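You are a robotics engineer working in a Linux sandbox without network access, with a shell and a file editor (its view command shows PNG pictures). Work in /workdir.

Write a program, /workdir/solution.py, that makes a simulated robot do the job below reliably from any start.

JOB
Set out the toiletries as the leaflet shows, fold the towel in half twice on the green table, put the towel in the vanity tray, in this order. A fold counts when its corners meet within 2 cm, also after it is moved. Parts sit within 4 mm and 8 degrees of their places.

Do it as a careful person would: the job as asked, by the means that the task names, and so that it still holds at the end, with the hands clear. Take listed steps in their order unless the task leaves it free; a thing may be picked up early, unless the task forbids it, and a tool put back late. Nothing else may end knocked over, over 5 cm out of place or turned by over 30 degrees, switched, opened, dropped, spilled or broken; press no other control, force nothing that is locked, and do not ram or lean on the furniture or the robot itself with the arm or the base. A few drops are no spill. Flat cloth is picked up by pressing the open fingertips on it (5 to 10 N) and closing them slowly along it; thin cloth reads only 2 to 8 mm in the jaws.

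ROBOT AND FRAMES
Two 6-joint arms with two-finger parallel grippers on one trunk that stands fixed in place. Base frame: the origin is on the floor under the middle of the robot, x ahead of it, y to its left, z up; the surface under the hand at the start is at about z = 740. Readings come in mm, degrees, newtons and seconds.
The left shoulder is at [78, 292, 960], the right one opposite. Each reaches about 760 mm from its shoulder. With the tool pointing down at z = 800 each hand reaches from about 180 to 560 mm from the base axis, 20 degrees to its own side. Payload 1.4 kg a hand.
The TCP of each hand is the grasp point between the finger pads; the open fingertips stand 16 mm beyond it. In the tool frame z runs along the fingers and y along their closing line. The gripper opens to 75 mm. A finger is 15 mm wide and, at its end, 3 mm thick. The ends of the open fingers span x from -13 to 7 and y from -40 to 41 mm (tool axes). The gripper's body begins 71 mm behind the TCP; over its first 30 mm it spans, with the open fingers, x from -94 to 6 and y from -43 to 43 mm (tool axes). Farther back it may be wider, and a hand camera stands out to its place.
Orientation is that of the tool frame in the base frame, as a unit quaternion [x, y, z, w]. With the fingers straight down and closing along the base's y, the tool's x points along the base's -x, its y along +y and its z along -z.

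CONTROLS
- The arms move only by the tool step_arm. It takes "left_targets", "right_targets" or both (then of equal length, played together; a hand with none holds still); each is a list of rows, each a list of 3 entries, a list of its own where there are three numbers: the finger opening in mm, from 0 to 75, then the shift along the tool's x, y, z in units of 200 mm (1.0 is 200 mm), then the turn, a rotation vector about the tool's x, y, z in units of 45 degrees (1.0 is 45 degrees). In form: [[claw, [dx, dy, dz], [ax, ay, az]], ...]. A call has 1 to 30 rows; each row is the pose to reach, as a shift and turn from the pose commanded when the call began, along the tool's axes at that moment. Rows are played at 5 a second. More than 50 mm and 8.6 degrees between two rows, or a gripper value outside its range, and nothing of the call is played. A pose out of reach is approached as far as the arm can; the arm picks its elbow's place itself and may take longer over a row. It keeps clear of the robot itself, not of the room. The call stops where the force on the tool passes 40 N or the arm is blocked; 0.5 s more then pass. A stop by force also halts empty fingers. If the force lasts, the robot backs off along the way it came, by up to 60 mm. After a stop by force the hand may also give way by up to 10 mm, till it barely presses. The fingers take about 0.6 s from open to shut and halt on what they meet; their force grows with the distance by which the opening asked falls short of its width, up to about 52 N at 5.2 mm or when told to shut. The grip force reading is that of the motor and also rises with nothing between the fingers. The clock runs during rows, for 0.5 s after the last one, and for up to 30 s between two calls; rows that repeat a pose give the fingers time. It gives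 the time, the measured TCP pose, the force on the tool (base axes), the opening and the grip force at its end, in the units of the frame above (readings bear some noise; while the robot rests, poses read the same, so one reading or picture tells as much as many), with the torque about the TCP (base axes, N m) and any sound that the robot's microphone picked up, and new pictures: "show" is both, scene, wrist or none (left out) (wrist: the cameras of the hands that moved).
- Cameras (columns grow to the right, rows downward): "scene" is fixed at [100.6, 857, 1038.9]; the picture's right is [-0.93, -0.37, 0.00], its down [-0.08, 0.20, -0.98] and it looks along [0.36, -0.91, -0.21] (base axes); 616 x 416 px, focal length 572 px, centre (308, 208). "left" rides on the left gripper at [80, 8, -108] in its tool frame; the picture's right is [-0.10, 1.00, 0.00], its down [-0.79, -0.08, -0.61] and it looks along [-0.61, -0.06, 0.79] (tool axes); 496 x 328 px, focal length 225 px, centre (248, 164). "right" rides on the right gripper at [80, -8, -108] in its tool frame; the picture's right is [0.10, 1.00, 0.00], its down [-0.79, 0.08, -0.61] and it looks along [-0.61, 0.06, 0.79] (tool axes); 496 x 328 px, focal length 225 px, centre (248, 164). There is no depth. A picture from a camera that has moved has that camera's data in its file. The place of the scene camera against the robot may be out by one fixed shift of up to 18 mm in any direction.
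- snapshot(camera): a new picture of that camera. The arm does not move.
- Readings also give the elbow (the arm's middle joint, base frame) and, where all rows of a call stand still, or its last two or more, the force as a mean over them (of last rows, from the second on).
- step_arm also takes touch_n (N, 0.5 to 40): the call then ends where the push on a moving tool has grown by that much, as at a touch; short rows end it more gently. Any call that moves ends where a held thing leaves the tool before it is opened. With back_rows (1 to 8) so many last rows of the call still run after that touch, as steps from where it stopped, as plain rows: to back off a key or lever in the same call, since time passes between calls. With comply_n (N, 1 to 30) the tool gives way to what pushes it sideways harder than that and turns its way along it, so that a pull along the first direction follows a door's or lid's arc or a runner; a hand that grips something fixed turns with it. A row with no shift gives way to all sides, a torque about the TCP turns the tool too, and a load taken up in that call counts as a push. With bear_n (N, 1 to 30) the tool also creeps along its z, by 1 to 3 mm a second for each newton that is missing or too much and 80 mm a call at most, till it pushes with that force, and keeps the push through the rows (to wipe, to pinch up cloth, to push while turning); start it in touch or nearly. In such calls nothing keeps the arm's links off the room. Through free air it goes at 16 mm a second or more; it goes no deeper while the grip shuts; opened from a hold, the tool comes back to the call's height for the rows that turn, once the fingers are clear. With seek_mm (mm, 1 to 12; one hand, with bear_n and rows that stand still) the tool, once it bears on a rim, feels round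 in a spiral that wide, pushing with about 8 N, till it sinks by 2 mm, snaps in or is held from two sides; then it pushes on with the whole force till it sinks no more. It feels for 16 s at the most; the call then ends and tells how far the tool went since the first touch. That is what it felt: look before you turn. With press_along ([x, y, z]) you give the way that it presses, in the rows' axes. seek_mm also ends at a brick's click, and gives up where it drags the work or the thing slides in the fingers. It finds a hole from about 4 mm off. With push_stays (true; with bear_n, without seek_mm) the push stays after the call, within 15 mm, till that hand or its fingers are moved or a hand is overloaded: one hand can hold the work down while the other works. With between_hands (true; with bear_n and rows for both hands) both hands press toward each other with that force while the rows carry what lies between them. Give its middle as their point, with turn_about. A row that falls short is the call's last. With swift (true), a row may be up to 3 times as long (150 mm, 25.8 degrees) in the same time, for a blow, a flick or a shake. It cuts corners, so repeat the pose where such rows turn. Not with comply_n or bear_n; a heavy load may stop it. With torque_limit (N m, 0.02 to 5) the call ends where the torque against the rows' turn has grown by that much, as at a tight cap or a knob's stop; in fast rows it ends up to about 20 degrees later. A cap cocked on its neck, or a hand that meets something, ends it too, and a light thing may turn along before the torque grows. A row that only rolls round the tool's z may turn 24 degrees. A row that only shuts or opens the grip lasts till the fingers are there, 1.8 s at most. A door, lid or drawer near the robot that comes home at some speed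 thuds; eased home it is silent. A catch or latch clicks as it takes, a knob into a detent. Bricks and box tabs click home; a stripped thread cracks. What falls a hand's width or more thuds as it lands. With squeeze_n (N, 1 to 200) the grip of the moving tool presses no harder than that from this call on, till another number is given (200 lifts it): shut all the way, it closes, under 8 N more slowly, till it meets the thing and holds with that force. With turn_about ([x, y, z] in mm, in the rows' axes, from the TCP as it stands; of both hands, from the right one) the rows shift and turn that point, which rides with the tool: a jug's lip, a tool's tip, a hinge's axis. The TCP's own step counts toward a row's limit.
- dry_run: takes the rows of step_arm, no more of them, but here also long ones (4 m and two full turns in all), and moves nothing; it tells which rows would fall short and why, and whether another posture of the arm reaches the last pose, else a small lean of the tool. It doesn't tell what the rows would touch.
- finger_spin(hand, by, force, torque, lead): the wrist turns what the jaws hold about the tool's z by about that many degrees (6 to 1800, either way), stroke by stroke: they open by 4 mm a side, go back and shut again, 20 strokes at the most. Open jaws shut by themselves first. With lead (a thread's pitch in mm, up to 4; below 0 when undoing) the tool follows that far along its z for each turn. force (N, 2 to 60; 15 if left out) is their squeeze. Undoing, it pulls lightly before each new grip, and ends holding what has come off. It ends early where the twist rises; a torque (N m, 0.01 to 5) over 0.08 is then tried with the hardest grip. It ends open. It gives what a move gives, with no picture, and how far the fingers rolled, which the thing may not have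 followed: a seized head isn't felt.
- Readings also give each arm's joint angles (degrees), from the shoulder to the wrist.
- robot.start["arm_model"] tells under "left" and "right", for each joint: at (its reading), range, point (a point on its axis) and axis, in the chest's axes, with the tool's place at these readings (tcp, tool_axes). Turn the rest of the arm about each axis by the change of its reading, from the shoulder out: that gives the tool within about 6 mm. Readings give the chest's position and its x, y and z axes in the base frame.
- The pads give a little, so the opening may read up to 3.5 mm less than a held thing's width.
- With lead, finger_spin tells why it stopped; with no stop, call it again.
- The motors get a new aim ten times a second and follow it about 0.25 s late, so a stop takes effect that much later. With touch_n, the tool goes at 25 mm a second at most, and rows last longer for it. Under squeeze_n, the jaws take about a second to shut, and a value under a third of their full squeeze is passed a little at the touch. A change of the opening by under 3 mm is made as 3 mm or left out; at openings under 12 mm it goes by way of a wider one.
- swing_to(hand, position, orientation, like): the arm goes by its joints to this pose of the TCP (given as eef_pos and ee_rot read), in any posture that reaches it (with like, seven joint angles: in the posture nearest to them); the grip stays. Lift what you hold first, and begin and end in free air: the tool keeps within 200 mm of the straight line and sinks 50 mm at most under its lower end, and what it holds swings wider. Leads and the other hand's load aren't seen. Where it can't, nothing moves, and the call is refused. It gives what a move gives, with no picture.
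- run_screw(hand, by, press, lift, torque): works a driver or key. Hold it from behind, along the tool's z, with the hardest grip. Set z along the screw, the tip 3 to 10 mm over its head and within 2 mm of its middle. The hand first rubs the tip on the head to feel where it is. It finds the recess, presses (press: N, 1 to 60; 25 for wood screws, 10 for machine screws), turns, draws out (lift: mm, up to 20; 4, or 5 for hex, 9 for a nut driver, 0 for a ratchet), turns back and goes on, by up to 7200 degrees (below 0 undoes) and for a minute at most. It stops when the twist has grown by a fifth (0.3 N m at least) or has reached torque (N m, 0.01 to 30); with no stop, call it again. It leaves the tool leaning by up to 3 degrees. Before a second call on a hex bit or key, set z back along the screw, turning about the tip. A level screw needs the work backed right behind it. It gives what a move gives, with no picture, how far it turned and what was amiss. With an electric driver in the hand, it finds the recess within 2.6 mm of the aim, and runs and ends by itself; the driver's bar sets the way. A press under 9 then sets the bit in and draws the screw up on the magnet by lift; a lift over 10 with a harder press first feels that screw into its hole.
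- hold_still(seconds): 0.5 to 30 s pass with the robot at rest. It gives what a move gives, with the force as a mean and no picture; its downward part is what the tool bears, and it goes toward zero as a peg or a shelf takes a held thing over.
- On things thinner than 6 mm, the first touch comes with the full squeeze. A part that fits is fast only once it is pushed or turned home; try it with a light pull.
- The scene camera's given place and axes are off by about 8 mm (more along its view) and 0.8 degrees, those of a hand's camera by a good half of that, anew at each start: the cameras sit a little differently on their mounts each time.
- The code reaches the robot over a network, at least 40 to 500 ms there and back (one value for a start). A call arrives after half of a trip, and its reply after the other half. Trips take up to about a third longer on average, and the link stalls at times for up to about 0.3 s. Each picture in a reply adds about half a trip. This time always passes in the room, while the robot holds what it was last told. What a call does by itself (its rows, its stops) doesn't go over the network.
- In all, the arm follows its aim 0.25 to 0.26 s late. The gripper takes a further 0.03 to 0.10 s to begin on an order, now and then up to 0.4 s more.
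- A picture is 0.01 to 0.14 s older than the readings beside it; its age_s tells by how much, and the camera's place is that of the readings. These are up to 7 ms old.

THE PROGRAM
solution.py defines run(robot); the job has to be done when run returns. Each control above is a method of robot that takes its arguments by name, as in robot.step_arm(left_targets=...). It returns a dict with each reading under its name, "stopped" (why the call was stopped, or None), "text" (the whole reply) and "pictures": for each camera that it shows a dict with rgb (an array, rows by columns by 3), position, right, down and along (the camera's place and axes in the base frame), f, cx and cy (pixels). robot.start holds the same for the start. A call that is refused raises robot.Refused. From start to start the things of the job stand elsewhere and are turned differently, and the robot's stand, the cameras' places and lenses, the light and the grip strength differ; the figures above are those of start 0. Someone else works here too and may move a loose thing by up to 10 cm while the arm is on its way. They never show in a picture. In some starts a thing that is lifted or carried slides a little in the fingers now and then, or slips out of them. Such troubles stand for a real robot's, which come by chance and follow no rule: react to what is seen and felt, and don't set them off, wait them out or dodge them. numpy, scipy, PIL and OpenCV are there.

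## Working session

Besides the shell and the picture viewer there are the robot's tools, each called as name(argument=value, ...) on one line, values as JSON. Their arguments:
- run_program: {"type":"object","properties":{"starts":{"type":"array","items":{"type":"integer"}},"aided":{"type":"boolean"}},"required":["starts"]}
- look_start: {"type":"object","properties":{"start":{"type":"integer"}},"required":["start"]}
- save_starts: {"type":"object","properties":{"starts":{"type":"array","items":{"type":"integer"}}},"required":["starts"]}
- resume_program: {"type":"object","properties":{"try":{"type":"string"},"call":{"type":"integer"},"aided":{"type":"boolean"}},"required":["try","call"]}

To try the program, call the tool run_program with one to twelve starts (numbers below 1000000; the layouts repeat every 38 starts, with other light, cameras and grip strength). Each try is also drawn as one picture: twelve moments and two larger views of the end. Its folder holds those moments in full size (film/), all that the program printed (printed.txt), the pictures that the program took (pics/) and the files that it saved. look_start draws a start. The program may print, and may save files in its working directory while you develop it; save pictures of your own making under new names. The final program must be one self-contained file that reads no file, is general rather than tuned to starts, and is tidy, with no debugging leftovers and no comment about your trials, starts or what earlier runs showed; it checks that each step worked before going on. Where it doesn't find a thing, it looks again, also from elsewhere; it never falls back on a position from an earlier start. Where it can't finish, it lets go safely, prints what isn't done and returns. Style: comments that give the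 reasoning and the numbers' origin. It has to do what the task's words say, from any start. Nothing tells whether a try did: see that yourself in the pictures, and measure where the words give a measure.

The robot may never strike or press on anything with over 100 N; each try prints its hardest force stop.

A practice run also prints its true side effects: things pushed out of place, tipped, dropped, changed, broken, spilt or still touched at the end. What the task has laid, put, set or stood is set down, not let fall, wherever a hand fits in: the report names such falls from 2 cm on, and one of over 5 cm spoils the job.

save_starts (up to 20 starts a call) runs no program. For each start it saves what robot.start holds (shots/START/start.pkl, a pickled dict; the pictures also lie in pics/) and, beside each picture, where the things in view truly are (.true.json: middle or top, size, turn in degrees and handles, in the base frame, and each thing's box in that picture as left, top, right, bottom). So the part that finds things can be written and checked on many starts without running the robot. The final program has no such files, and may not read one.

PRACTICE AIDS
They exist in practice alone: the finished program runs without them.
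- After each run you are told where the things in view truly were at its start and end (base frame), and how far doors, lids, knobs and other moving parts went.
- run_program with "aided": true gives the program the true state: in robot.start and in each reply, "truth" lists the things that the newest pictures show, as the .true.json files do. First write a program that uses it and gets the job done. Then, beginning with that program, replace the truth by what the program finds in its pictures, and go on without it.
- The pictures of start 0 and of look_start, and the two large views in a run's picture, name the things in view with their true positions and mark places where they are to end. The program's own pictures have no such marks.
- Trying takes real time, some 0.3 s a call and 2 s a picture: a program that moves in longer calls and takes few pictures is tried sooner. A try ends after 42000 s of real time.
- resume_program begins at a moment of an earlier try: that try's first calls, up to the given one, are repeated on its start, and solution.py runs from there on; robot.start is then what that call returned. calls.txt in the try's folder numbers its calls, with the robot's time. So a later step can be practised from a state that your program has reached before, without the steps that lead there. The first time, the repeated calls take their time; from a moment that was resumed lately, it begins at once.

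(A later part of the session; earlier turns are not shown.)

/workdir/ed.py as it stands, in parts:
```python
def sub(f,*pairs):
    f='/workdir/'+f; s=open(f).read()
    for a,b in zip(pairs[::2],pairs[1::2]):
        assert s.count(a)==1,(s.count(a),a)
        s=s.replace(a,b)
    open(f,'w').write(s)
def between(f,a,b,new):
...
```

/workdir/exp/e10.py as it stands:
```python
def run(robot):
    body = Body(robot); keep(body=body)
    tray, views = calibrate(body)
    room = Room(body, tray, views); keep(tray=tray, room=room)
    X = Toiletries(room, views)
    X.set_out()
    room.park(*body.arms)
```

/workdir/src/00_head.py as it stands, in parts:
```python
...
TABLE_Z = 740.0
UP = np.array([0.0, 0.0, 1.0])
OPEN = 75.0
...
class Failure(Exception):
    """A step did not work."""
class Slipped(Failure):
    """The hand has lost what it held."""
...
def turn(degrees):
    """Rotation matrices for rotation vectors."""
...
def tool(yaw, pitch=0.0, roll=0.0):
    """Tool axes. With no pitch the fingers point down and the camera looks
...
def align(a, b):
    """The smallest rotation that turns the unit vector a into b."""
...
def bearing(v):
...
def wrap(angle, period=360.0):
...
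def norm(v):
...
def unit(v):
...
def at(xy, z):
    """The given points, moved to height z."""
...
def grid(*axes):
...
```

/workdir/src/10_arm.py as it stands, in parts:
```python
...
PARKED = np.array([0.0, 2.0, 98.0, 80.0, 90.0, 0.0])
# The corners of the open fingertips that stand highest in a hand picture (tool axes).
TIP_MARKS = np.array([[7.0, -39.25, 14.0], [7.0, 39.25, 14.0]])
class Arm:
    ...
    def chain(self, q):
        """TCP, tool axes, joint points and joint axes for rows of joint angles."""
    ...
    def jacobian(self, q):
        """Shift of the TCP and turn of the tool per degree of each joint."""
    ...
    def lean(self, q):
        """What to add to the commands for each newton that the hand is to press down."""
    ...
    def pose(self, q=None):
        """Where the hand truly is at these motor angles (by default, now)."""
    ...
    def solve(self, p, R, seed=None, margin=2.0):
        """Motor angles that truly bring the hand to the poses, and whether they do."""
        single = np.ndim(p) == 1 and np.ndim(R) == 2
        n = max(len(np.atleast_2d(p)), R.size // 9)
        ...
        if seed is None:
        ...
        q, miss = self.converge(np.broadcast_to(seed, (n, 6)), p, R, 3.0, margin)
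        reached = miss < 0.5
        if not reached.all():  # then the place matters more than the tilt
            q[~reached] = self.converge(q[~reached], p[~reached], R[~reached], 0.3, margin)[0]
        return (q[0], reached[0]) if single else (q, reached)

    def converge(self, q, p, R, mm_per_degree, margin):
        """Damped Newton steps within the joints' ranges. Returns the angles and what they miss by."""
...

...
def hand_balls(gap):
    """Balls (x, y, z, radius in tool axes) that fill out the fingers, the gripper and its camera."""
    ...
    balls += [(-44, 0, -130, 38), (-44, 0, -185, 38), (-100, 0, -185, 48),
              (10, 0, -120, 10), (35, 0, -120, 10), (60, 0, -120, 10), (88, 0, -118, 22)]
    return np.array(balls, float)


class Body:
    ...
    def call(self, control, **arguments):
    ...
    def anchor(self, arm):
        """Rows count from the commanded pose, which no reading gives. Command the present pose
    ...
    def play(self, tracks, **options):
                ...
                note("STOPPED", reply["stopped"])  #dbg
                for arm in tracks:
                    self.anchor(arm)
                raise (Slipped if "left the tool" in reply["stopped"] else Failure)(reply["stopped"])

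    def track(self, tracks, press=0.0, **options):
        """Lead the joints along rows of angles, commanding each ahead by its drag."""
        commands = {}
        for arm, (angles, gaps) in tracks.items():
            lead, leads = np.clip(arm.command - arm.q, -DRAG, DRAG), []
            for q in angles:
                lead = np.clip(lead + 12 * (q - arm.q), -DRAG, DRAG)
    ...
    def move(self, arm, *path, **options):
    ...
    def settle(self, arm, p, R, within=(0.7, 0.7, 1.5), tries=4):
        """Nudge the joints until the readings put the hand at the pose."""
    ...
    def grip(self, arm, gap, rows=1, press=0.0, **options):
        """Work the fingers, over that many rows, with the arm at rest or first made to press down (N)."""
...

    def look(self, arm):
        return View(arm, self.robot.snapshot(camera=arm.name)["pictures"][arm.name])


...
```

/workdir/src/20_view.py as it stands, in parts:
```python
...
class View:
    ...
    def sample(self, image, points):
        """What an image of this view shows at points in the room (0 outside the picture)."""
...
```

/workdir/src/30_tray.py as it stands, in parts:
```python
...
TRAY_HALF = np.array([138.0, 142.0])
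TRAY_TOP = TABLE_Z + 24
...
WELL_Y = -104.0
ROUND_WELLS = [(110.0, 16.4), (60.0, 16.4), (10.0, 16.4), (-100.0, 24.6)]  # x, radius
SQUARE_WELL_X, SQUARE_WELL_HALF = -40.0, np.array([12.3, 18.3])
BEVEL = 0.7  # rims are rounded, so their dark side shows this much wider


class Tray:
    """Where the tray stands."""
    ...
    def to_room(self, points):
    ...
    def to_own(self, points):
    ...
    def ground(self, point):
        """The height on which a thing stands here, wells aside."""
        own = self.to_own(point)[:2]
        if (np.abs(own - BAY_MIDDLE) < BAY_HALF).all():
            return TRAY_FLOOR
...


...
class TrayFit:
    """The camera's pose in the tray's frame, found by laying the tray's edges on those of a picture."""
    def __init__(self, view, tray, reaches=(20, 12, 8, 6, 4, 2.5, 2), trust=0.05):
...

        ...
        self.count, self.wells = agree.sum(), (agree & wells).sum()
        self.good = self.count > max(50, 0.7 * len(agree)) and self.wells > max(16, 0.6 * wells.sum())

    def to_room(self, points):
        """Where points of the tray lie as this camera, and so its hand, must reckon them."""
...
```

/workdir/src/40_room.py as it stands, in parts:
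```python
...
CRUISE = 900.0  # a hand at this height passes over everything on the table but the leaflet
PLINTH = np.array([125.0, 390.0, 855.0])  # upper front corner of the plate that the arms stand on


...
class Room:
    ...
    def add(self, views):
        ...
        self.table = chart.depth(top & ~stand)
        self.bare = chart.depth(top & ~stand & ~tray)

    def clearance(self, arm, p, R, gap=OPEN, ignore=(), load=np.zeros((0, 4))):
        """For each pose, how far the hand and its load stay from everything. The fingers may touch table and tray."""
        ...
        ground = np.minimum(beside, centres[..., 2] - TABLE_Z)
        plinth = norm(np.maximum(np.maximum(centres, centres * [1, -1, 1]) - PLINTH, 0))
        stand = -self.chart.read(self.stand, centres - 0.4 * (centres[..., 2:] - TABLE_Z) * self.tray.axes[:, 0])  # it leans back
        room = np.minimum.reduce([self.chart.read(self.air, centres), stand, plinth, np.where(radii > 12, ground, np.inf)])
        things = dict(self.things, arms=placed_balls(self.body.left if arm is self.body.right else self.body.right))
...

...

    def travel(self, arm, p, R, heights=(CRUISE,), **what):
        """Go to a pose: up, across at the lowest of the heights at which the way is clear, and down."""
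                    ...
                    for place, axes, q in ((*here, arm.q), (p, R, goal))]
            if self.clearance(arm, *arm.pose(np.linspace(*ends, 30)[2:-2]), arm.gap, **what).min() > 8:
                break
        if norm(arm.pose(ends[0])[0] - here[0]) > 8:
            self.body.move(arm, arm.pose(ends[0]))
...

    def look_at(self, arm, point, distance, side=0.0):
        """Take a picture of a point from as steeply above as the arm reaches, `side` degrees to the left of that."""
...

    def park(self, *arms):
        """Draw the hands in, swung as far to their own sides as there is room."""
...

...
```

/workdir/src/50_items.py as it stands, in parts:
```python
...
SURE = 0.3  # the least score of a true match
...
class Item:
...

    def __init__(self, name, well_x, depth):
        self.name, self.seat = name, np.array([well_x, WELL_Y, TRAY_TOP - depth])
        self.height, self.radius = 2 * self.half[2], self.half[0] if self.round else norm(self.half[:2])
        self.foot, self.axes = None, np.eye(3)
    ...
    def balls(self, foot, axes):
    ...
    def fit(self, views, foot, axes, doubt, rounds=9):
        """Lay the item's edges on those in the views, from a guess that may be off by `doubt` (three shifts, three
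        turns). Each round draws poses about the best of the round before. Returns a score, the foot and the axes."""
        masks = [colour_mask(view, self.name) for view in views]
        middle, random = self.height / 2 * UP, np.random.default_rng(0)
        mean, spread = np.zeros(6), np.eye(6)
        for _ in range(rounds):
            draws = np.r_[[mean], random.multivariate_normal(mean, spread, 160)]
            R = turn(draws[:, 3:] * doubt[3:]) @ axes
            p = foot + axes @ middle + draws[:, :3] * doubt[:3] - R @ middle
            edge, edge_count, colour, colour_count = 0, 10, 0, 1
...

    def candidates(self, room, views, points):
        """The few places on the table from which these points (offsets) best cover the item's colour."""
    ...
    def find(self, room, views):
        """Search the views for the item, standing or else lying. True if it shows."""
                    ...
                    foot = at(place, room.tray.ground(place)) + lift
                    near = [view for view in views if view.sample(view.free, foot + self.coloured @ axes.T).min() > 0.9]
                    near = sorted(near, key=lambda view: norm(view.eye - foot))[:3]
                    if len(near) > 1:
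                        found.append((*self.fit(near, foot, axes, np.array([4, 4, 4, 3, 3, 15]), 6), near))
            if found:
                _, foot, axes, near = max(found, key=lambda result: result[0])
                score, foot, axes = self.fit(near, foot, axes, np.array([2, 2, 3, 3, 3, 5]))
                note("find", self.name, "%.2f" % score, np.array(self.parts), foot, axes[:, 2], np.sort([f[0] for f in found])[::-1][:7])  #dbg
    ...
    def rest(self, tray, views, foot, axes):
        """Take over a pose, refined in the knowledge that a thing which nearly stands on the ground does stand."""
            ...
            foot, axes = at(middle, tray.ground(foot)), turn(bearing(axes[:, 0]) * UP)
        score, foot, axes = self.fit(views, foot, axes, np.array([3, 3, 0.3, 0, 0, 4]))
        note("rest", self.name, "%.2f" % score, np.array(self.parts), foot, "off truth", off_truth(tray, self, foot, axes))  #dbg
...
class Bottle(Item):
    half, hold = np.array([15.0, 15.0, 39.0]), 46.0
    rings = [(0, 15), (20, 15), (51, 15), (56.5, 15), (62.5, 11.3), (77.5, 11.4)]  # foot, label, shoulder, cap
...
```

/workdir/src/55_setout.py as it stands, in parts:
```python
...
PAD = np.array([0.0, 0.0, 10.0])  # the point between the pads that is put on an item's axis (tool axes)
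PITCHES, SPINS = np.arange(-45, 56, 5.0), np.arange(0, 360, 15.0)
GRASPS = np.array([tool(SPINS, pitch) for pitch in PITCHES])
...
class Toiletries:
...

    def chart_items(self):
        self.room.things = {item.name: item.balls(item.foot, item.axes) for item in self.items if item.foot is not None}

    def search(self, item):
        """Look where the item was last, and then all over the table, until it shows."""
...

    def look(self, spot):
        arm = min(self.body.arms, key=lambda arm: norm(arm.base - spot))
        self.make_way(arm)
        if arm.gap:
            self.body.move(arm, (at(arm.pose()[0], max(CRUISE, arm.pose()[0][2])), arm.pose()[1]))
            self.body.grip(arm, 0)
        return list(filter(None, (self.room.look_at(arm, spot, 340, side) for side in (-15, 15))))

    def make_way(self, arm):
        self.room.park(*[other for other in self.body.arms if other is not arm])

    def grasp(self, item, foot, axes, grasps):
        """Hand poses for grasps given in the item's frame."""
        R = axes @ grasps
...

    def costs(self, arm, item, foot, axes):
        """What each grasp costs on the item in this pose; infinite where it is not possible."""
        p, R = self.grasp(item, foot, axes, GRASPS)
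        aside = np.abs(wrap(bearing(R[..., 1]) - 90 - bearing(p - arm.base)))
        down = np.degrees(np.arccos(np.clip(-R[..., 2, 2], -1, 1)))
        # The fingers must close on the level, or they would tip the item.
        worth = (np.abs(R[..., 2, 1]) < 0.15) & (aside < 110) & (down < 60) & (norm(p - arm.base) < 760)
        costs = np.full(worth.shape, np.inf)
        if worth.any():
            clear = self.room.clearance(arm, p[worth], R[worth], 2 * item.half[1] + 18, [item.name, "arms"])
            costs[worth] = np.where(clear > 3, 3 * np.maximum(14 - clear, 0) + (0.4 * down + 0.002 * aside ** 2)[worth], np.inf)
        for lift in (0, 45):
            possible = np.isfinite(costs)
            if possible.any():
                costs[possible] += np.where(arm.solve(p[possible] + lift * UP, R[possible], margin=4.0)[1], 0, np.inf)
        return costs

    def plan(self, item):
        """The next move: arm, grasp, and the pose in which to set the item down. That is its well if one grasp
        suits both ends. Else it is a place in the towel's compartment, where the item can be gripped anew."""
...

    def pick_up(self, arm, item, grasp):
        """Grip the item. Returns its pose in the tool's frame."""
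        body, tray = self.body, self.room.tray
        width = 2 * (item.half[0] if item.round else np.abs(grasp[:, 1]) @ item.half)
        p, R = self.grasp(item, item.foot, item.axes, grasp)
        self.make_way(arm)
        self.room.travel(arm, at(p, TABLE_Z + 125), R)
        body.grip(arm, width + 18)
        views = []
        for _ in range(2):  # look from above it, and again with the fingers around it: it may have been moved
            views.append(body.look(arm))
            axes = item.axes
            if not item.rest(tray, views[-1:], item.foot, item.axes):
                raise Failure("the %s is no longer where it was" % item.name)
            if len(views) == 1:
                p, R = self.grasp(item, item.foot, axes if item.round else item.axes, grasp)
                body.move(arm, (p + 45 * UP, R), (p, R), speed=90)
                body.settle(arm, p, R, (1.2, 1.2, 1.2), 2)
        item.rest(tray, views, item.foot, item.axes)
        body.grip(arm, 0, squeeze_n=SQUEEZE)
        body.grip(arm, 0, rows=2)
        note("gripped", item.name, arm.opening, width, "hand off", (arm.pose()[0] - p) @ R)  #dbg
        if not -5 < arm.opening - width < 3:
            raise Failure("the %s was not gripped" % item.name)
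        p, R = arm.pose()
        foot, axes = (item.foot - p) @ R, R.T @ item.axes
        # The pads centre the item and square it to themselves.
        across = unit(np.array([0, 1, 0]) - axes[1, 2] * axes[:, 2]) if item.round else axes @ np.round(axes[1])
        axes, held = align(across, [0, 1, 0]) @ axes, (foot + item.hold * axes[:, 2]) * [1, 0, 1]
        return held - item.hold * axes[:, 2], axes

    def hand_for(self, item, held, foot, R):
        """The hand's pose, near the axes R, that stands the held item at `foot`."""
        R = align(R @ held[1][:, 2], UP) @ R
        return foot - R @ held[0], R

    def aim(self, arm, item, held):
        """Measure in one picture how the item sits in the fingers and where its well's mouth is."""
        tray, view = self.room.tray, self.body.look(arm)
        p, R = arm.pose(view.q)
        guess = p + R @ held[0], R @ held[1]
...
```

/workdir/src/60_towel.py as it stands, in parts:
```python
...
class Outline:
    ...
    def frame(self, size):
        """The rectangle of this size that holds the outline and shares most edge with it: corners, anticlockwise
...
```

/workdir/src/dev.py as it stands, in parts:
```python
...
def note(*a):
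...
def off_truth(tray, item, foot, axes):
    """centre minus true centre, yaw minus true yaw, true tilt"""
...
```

```bash
cd /workdir && cat > /tmp/p.py <<'E'
import sys; sys.path.insert(0,'/workdir')
from ed import *
sub('src/10_arm.py',
'''# The corners of the open fingertips''','''# What the arm's controller keeps the hand out of: a column under each shoulder, and the plate
# that both stand on (its upper front corner).
COLUMN_RADIUS, COLUMN_TOP, PLINTH = 70.0, 960.0, np.array([163.0, 425.0, 858.0])
# The corners of the open fingertips''',
'''        reached = miss < 0.5
        if not reached.all():  # then the place matters more than the tilt
            q[~reached] = self.converge(q[~reached], p[~reached], R[~reached], 0.3, margin)[0]
''','''        reached = miss < 0.5
        if not reached.all():  # then the place matters more than the tilt
            q[~reached] = self.converge(q[~reached], p[~reached], R[~reached], 0.3, margin)[0]
        reached &= self.elbow_room(q) > 2 * margin
''',
'''    def converge(self,''','''    def elbow_room(self, q):
        """For rows of angles, how far the hand stays from the robot's own body."""
        (p, R), balls = self.chain(q)[:2], hand_balls(60.0)
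        centres = p[:, None] + balls[:, :3] @ R.transpose(0, 2, 1)
        column = norm(at(centres - self.base, np.maximum(centres[..., 2] - COLUMN_TOP, 0))) - COLUMN_RADIUS
        plinth = norm(np.maximum(np.maximum(centres, centres * [1, -1, 1]) - PLINTH, 0))
        return (np.minimum(column, plinth) - balls[:, 3]).min(1)

    def converge(self,''',
'(88, 0, -118, 22)]','(88, 0, -118, 17)]',
'''                for arm in tracks:
                    self.anchor(arm)
                raise (Slipped if "left the tool" in reply["stopped"] else Failure)(reply["stopped"])
''','''                for arm in tracks:
                    self.anchor(arm)
                raise (Slipped if "left the tool" in reply["stopped"] else Failure)(reply["stopped"])
            for arm in tracks:
                if arm.name + " hand out of reach" in reply["text"]:
                    short = norm(arm.pose(arm.command)[0] - arm.pose()[0])
                    self.anchor(arm)
                    if short > 15:
                        raise Failure("the %s arm did not get to its goal" % arm.name)
''',
'''    def look(self, arm):
''','''    def lower(self, arm, p, R):
        """Let the hand down to a pose in steps so short that the soft arm presses with about 2.5 N at most.
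        Returns how far above the pose it is held up."""
        step = np.clip(-2.5 * arm.jacobian(arm.q)[0, 2] @ arm.lean(arm.q)[0], 4, 9)
        halts, height = 0, arm.pose()[0][2] - p[2]
        while halts < 2 and height > 0.5:
            self.move(arm, (p + max(height - step, -2.5) * UP, R), speed=25)
            before, height = height, arm.pose()[0][2] - p[2]
            halts += height > before - 1.2
            note("    lower", arm.pose()[0] - p)  #dbg
        return height

    def look(self, arm):
        self.call("hold_still", seconds=0.5)  # a picture is older than its pose, so the arm must be at rest
''')
sub('src/30_tray.py',
'''ROUND_WELLS = [(110.0, 16.4), (60.0, 16.4), (10.0, 16.4), (-100.0, 24.6)]  # x, radius
SQUARE_WELL_X, SQUARE_WELL_HALF = -40.0, np.array([12.3, 18.3])
''','''ROUND_WELLS = [(110.0, 16.4), (60.0, 16.4), (10.0, 16.4), (-100.0, 24.6)]  # x, radius
SQUARE_WELL_X, SQUARE_WELL_HALF = -40.0, np.array([12.3, 18.3])
SEATS = np.array([[x, WELL_Y, TRAY_TOP - depth] for x, depth in ((110, 16), (60, 16), (10, 16), (-40, 16), (-100, 6))])
''',
'''        """The height on which a thing stands here, wells aside."""
        own = self.to_own(point)[:2]
''','''        """The height on which a thing stands here."""
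        own = self.to_own(point)[:2]
        for seat in SEATS:
            if norm(own - seat[:2]) < 8:
                return seat[2]
''',
'''        self.good = self.count > max(50, 0.7 * len(agree)) and self.wells > max(16, 0.6 * wells.sum())
''','''        self.fair = self.count > max(30, 0.5 * len(agree))  # enough where the hand's load hides the wells
        self.good = self.count > max(50, 0.7 * len(agree)) and self.wells > max(16, 0.6 * wells.sum())
''')
sub('src/40_room.py',
'''PLINTH = np.array([125.0, 390.0, 855.0])  # upper front corner of the plate that the arms stand on
''','',
'''        self.bare = chart.depth(top & ~stand & ~tray)
''','''        self.place_tray(self.tray)

    def place_tray(self, tray):
        beside = (np.abs(tray.to_own(at(self.chart.cells, 0.0))[..., :2]) > TRAY_HALF + 4).any(-1)
        self.tray, self.bare = tray, self.chart.depth((self.table > 0) & beside)

    def follow_tray(self, views):
        """The tray is loose: find it anew in these views."""
        fits = [fit for fit in (TrayFit(view, self.tray) for view in views) if fit.good]
        trays = [fit.tray() for fit in fits or filter(None, map(find_tray, views))]
        places = [[*tray.origin[:2], tray.yaw] for tray in trays if abs(wrap(tray.yaw - self.tray.yaw)) < 60]
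        if places:
            self.place_tray(Tray(*np.mean(places, 0)))
        note("tray", len(views), np.array(places))  #dbg
''',
'''        plinth = norm(np.maximum(np.maximum(centres, centres * [1, -1, 1]) - PLINTH, 0))
''','',
'stand, plinth, np.where','stand, np.where',
'''            if self.clearance(arm, *arm.pose(np.linspace(*ends, 30)[2:-2]), arm.gap, **what).min() > 8:
                break
''','''            way = np.linspace(*ends, 30)[2:-2]
            if self.clearance(arm, *arm.pose(way), arm.gap, **what).min() > 8 and arm.elbow_room(way).min() > 4:
                break
''',
'heights=(CRUISE,)','heights=(CRUISE, CRUISE + 60)')
sub('src/50_items.py',
'''    def __init__(self, name, well_x, depth):
        self.name, self.seat = name, np.array([well_x, WELL_Y, TRAY_TOP - depth])
''','''    def __init__(self, name, seat):
        self.name, self.seat = name, seat
''',
'''from a guess that may be off by `doubt` (three shifts, three
        turns). Each round draws poses about the best of the round before. Returns a score, the foot and the axes."""
''','''from a guess that may be off by `doubt`: three shifts and
        three turns, or rows of such that go together. Each round draws poses about the best of the round before.
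        Returns a score, the foot and the axes."""
''',
'''        mean, spread = np.zeros(6), np.eye(6)
''','''        doubt = np.diag(doubt) if np.ndim(doubt) == 1 else np.array(doubt)
        mean, spread = np.zeros(len(doubt)), np.eye(len(doubt))
''',
'turn(draws[:, 3:] * doubt[3:])','turn(draws @ doubt[:, 3:])','draws[:, :3] * doubt[:3]','draws @ doubt[:, :3]',
'np.array([4, 4, 4, 3, 3, 15])','[4, 4, 4, 3, 3, 15]','np.array([2, 2, 3, 3, 3, 5])','[2, 2, 3, 3, 3, 5]','np.array([3, 3, 0.3, 0, 0, 4])','[3, 3, 0.3, 0, 0, 4]',
'39.0]), 46.0','39.0]), 50.0',
'''                    near = [view for view in views if view.sample(view.free, foot + self.coloured @ axes.T).min() > 0.9]
                    near = sorted(near, key=lambda view: norm(view.eye - foot))[:3]
''','''                    near = self.showing(views, foot, axes)[:3]
''',
'''    def candidates(self''','''    def showing(self, views, foot, axes):
        """The views that would show the item in this pose, nearest first."""
        views = [view for view in views if view.sample(view.free, foot + self.coloured @ axes.T).min() > 0.9]
        return sorted(views, key=lambda view: norm(view.eye - foot))

    def candidates(self''')
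between('src/55_setout.py','PITCHES, SPINS','    def chart_items','''PITCHES, SPINS = np.arange(-45, 61, 5.0), np.arange(0, 360, 15.0)
GRASPS = np.array([tool(SPINS, pitch) for pitch in PITCHES])
SQUEEZE = 22.0  # keeps an item from swivelling between the pads, and does not dent the carton


class Toiletries:
    """Puts the five items into their wells, in the leaflet's order."""

    def __init__(self, room, views):
        self.room, self.body = room, room.body
        leaflet = [(Bottle, "lotion"), (Bottle, "mouthwash"), (Bottle, "bath gel"), (Carton, "dental kit"), (Soap, "soap")]
        self.items = [kind(name, seat) for (kind, name), seat in zip(leaflet, SEATS)]
        missing = [item for item in self.items if not item.find(room, views)]
        self.chart_items()
        for item in missing:
            self.search(item)

''')
between('src/55_setout.py','    def search','    def grasp(','''    def search(self, item, views=()):
        """Look where the item was last, and then all over the table, until it shows."""
        room, views = self.room, list(views)
        spots = list(room.tray.to_room(at([[-120, 0], [-100, -220], [-100, 230], [60, -60], [-60, 450]], TABLE_Z)))
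        if item.foot is not None:
            spots = [at(item.foot, TABLE_Z)] + sorted(spots, key=lambda spot: norm(spot - item.foot))
        for spot in spots:
            views += room.look(spot)
            if item.find(room, views):
                return self.chart_items()
        raise Failure("the %s was not found" % item.name)

    def take_stock(self):
        """Look at the tray afresh. Returns the items that are not in their wells, each found anew."""
        room, astray = self.room, []
        views = room.look(room.tray.to_room([-20, WELL_Y / 2, TRAY_TOP]))
        room.follow_tray(views)
        for item in self.items:
            if not self.seated(item, views, room.tray.to_room(item.seat)):
                astray.append(item)
        self.chart_items()
        for item in astray:
            if not item.find(room, views):
                self.search(item, views)
        self.chart_items()
        return astray

    def seated(self, item, views, seat):
        score, foot, axes = item.fit(views, seat, self.room.tray.axes, [2, 2, 0.3, 0, 0, 4])
        note("seated", item.name, "%.2f" % score, np.array(item.parts), foot - seat, "truth", -off_truth(self.room.tray, item, self.room.tray.to_room(item.seat), self.room.tray.axes))  #dbg
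        # Only the soap's well is so shallow that a thing can rest a little beside it.
        if score < 0.7 * SURE or norm(foot - seat) > (3.2 if isinstance(item, Soap) else 7):
            return False
        item.foot, item.axes = self.room.tray.to_room(item.seat), self.room.tray.axes
        return True

''')
between('src/55_setout.py','    def costs','    def plan','''    def costs(self, arm, item, foot, axes):
        """What each grasp costs on the item in this pose; infinite where it is not possible."""
        p, R = self.grasp(item, foot, axes, GRASPS)
        aside = np.abs(wrap(bearing(R[..., 1]) - 90 - bearing(p - arm.base)))
        slant = np.degrees(np.arccos(np.clip(-R[..., 2, 2], -1, 1)))
        # The fingers must close on the level, or they would tip the item.
        worth = (np.abs(R[..., 2, 1]) < 0.15) & (aside < 110) & (slant < 62) & (norm(p - arm.base) < 760)
        costs = np.full(worth.shape, np.inf)
        if worth.any():
            clear = self.room.clearance(arm, p[worth], R[worth], 2 * item.half[1] + 18, [item.name, "arms"])
            costs[worth] = np.where(clear > 3, 3 * np.maximum(14 - clear, 0), np.inf)
        for lift in (0, 45):
            possible = np.isfinite(costs)
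            if possible.any():  # an arm that is nearly straight cannot be placed finely
                q, reached = arm.solve(p[possible] + lift * UP, R[possible], margin=4.0)
                costs[possible] += np.where(reached, 0.02 * np.maximum(68 - q[:, 2], 0) ** 2, np.inf)
        return costs + 0.3 * slant + 0.002 * aside ** 2

''')
between('src/55_setout.py','    def pick_up',None,'''    def pick_up(self, arm, item, grasp):
        """Grip the item. Returns its pose in the tool's frame."""
        body, tray = self.body, self.room.tray
        width = 2 * (item.half[0] if item.round else np.abs(grasp[:, 1]) @ item.half)
        p, R = self.grasp(item, item.foot, item.axes, grasp)
        self.room.make_way(arm)
        self.room.travel(arm, at(p, TABLE_Z + 125), R)
        body.grip(arm, width + 18)
        views, axes = [body.look(arm)], item.axes
        if not item.rest(tray, views, item.foot, item.axes):
            raise Failure("the %s is no longer where it was" % item.name)
        p, R = self.grasp(item, item.foot, axes if item.round else item.axes, grasp)
        body.move(arm, (p + 45 * UP, R), (p, R), speed=90)
        body.settle(arm, p, R, (1.5, 1.5, 1.5), 2)
        # With a second view from between the fingers, its place against the hand needs no known height.
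        views.append(body.look(arm))
        score, foot, axes = item.fit(views, item.foot, item.axes, [4, 4, 3, 0, 0, 4], 12)
        if item.fit(views[1:], foot, axes, [1, 1, 1, 0, 0, 1], 4)[0] < 0.6 * SURE:
            raise Failure("the %s is not between the fingers" % item.name)
        body.grip(arm, 0, squeeze_n=SQUEEZE)
        body.grip(arm, 0, rows=2)
        note("gripped", item.name, "%.2f" % score, arm.opening, width, "hand off", (arm.pose()[0] - p) @ R, "item", foot - item.foot)  #dbg
        if not -5 < arm.opening - width < 3:
            raise Failure("the %s was not gripped" % item.name)
        p, R = arm.pose()
        foot, axes = (foot - p) @ R, R.T @ axes
        # The pads centre the item and square it to themselves.
        across = unit(np.array([0, 1, 0]) - axes[1, 2] * axes[:, 2]) if item.round else axes @ np.round(axes[1])
        axes, held = align(across, [0, 1, 0]) @ axes, (foot + item.hold * axes[:, 2]) * [1, 0, 1]
        return held - item.hold * axes[:, 2], axes

    @staticmethod
    def hand_for(held, foot, R):
        """The hand's pose, near the axes R, that stands the held item at `foot`."""
        R = align(R @ held[1][:, 2], UP) @ R
        return foot - R @ held[0], R

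    @staticmethod
    def in_hand(view, item, held):
        """How the item sits in the fingers now. Between the pads it can slide, and swivel about them."""
        p, R = view.arm.pose(view.q)
        foot, axes = p + R @ held[0], R @ held[1]
        swivel = np.r_[np.radians(np.cross(R[:, 1], axes[:, 2])) * (item.height / 2 - item.hold), R[:, 1]]
        same = item.fit([view], foot, axes, [0.6, 0.6, 0.4, 0.5, 0.5, 0.5])
        slid = item.fit([view], *same[1:], [7 * swivel, [0, 0, 5, 0, 0, 0], np.r_[3 * np.cross(R[:, 1], UP), 0, 0, 0]], 12)
        note("in hand same %.2f" % same[0], same[1] - foot, "slid %.2f" % slid[0], slid[1] - foot, np.degrees(slid[2][:2, 2] - axes[:2, 2]), "SLID" if slid[0] > 1.15 * same[0] else "")  #dbg
        _, foot, axes = slid if slid[0] > 1.15 * same[0] else same
        return (foot - p) @ R, R.T @ axes

    def mouth(self, item, views):
        """Where the item's well opens, as this hand must reckon it. A view tells the direction five times
        better than the distance."""
        tray, weights, total = self.room.tray, 0, 0
        for view in views:
            fit = max((TrayFit(view, tray, (20, 12, 8, 6, 4, 2.5, 2)[skip:], trust=0.3) for skip in (0, 2)),
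                      key=lambda fit: fit.count)
            point = fit.to_room(at(item.seat, TRAY_TOP))
            note("  mouth", fit.count, fit.wells, fit.fair, point - tray.to_room(at(item.seat, TRAY_TOP)))  #dbg
            if fit.fair:
                weight = np.eye(3) - 0.96 * np.outer(*[unit(point - view.eye)] * 2)
                weights, total = weights + weight, total + weight @ point
        if not np.any(weights):
            raise Failure("the tray is no longer where it was")
        return np.linalg.solve(weights, total)

    def insert(self, arm, item, held, R):
        """Stand the held item in its well. There is 1.4 mm of play, about what the camera and the arm are good for,
        so each touch on the rim rules out one place and the likeliest that is left comes next."""
        body, depth = self.body, TRAY_TOP - item.seat[2]
        views = [body.look(arm)]
        held = self.in_hand(views[0], item, held)
        body.move(arm, self.hand_for(held, self.mouth(item, views) + 9 * UP, R), speed=50)
        views.append(body.look(arm))
        mouth = self.mouth(item, views)
        offsets = grid(np.arange(-8, 8.1, 0.5), np.arange(-4, 4.1, 0.5)).reshape(-1, 2)
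        places = mouth + offsets @ [np.cross(R[:, 1], UP), at(R[:, 1], 0.0)]
        odds = (1 + norm((offsets - [0.5, 0]) / [2.5, 1.3]) ** 2) ** -2
        for _ in range(9):
            held = self.in_hand(views[-1], item, held)
            note("  off truth", off_truth(self.room.tray, item, arm.pose()[0] + arm.pose()[1] @ held[0] - mouth + self.room.tray.to_room(at(item.seat, TRAY_TOP)), arm.pose()[1] @ held[1]))  #dbg
            if not item.round:
                R = turn(wrap(self.room.tray.yaw - bearing(R @ held[1][:, 0]), 180) * UP) @ R
            p, R = self.hand_for(held, places[odds.argmax()], R)
            body.move(arm, (p + 9 * UP, R), (p + 4 * UP, R), speed=30)
            body.settle(arm, p + 3 * UP, R, (0.6, 0.6, 2.0))
            note("  try", offsets[odds.argmax()], "settled", arm.pose()[0] - p, "J3 %d" % arm.q[2])  #dbg
            if body.lower(arm, p - depth * UP, R) < min(5, depth / 2):
                return
            tried = at(arm.pose()[0] + arm.pose()[1] @ held[0], mouth[2])
            odds *= 1 - 0.8 * np.exp(-(norm(places - tried) / 1.5) ** 4)
            body.move(arm, (p + 9 * UP, R), speed=40)
            views.append(body.look(arm))
        raise Failure("the %s does not go into its well" % item.name)

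    def set_down(self, arm, p, R):
        self.body.move(arm, (p + 10 * UP, R), speed=60)
        self.body.lower(arm, p - 3 * UP, R)

    def carry(self, arm, item, held, p, R):
        """Take the held item to a pose, as low as the way allows: it may slip out."""
        heights = max(p[2], self.hand_for(held, (TRAY_TOP + 18) * UP, R)[0][2]) + np.array([0, 30, 60, 85])
        self.room.travel(arm, p, R, heights, ignore=[item.name], load=item.balls(*held))
        if arm.opening < 15:
            raise Slipped("the %s has slipped out" % item.name)

    def release(self, arm):
        p, R = arm.pose()
        self.body.move(arm, (p, R))  # takes off the pressure, which would push the freed hand down
        self.body.grip(arm, min(arm.opening + 18, OPEN), rows=2)
        self.body.move(arm, (at(p, max(p[2], TABLE_Z + 130)), R), speed=100)

    def bring(self, item):
        """One move of the item. True if it then stands in its well."""
        arm, grasp, goal, axes = self.plan(item)
        to_well = norm(goal - self.room.tray.to_room(item.seat)) < 1
        try:
            held = self.pick_up(arm, item, grasp)
            taken = arm.pose()
            try:
                p, R = self.hand_for(held, at(goal, TRAY_TOP + 22), axes @ grasp)
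                self.carry(arm, item, held, p, R)
                if to_well:
                    self.insert(arm, item, held, R)
                else:
                    self.set_down(arm, *self.hand_for(self.in_hand(self.body.look(arm), item, held), goal, R))
            except Failure:
                if arm.opening > 15:  # still in the hand: back to where it stood
                    self.carry(arm, item, held, taken[0] + 25 * UP, taken[1])
                    self.set_down(arm, *taken)
                raise
        finally:
            self.release(arm)
        item.foot, item.axes = goal, axes
        views = [self.body.look(arm)]
        if to_well:
            stands = self.seated(item, views, self.mouth(item, views) - (TRAY_TOP - goal[2]) * UP)
        else:
            stands = item.rest(self.room.tray, views, goal, axes)
        if not stands:
            raise Failure("the %s does not stand where it was put" % item.name)
        self.chart_items()
        return to_well

    def set_out(self, astray=None):
        """Bring the items to their wells, until a look at the tray shows them all there."""
        astray, troubles = list(self.items if astray is None else astray), 0
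        for _ in range(30):
            if not astray:
                return
            try:
                if self.bring(astray[0]):
                    astray = astray[1:] or self.take_stock()
            except Failure as trouble:  #dbg
                note("TROUBLE", trouble)  #dbg
                troubles += 1  #dbg
                if troubles > 8: raise  #dbg
                astray = self.take_stock()  #dbg
            except Failure:
                troubles += 1
                if troubles > 8:
                    raise
                astray = self.take_stock()
        raise Failure("the %s does not stay in its well" % astray[0].name)


''')
sub('src/40_room.py','''    def park(self, *arms):''','''    def look(self, spot):
        """Two pictures of a spot, from either side, by the nearer hand."""
        arm = min(self.body.arms, key=lambda arm: norm(arm.base - spot))
        self.make_way(arm)
        if arm.gap:  # shut fingers hide least
            self.body.move(arm, (at(arm.pose()[0], max(CRUISE, arm.pose()[0][2])), arm.pose()[1]))
            self.body.grip(arm, 0)
        return list(filter(None, (self.look_at(arm, spot, 340, side) for side in (-15, 15))))

    def make_way(self, arm):
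        self.park(*[other for other in self.body.arms if other is not arm])

    def park(self, *arms):''')
E
python3 /tmp/p.py && sed -i 's/X.items=\[Bottle.*/X.items=[k(n,s) for (k,n),s in zip([(Bottle, "lotion"), (Bottle, "mouthwash"), (Bottle, "bath gel"), (Carton, "dental kit"), (Soap, "soap")],SEATS)]/' pl0.py && python3 build.py exp/e10.py && python3 pl0.py 0 1 2 3 9 17 36 12
```

```text
0 [ 520. -125.] r35(21) r40(25) r10(7) r10(8) r10(6) 1s
1 [ 620. -125.] r55(36) r45(29) r35(21) r25(16) r45(30) 1s
2 [ 420. -175.] r10(6) r15(9) r15(9) r0(3) r0(26) 1s
3 [ 570. -175.] r45(27) r30(20) r40(24) r10(7) r10(6) 1s
9 [ 420. -225.] r10(6) r15(9) r5(3) r0(7) r35(30) 1s
17 [420. -75.] r20(14) r0(3) r25(17) r0(1) r0(25) 1sTraceback (most recent call last):
  File "/workdir/pl0.py", line 11, in <module>
    t=T['vanity tray']; tray=Tray(*t['centre'][:2],wrap(t['yaw']+90,180))
      ~^^^^^^^^^^^^^^^
KeyError: 'vanity tray'
```

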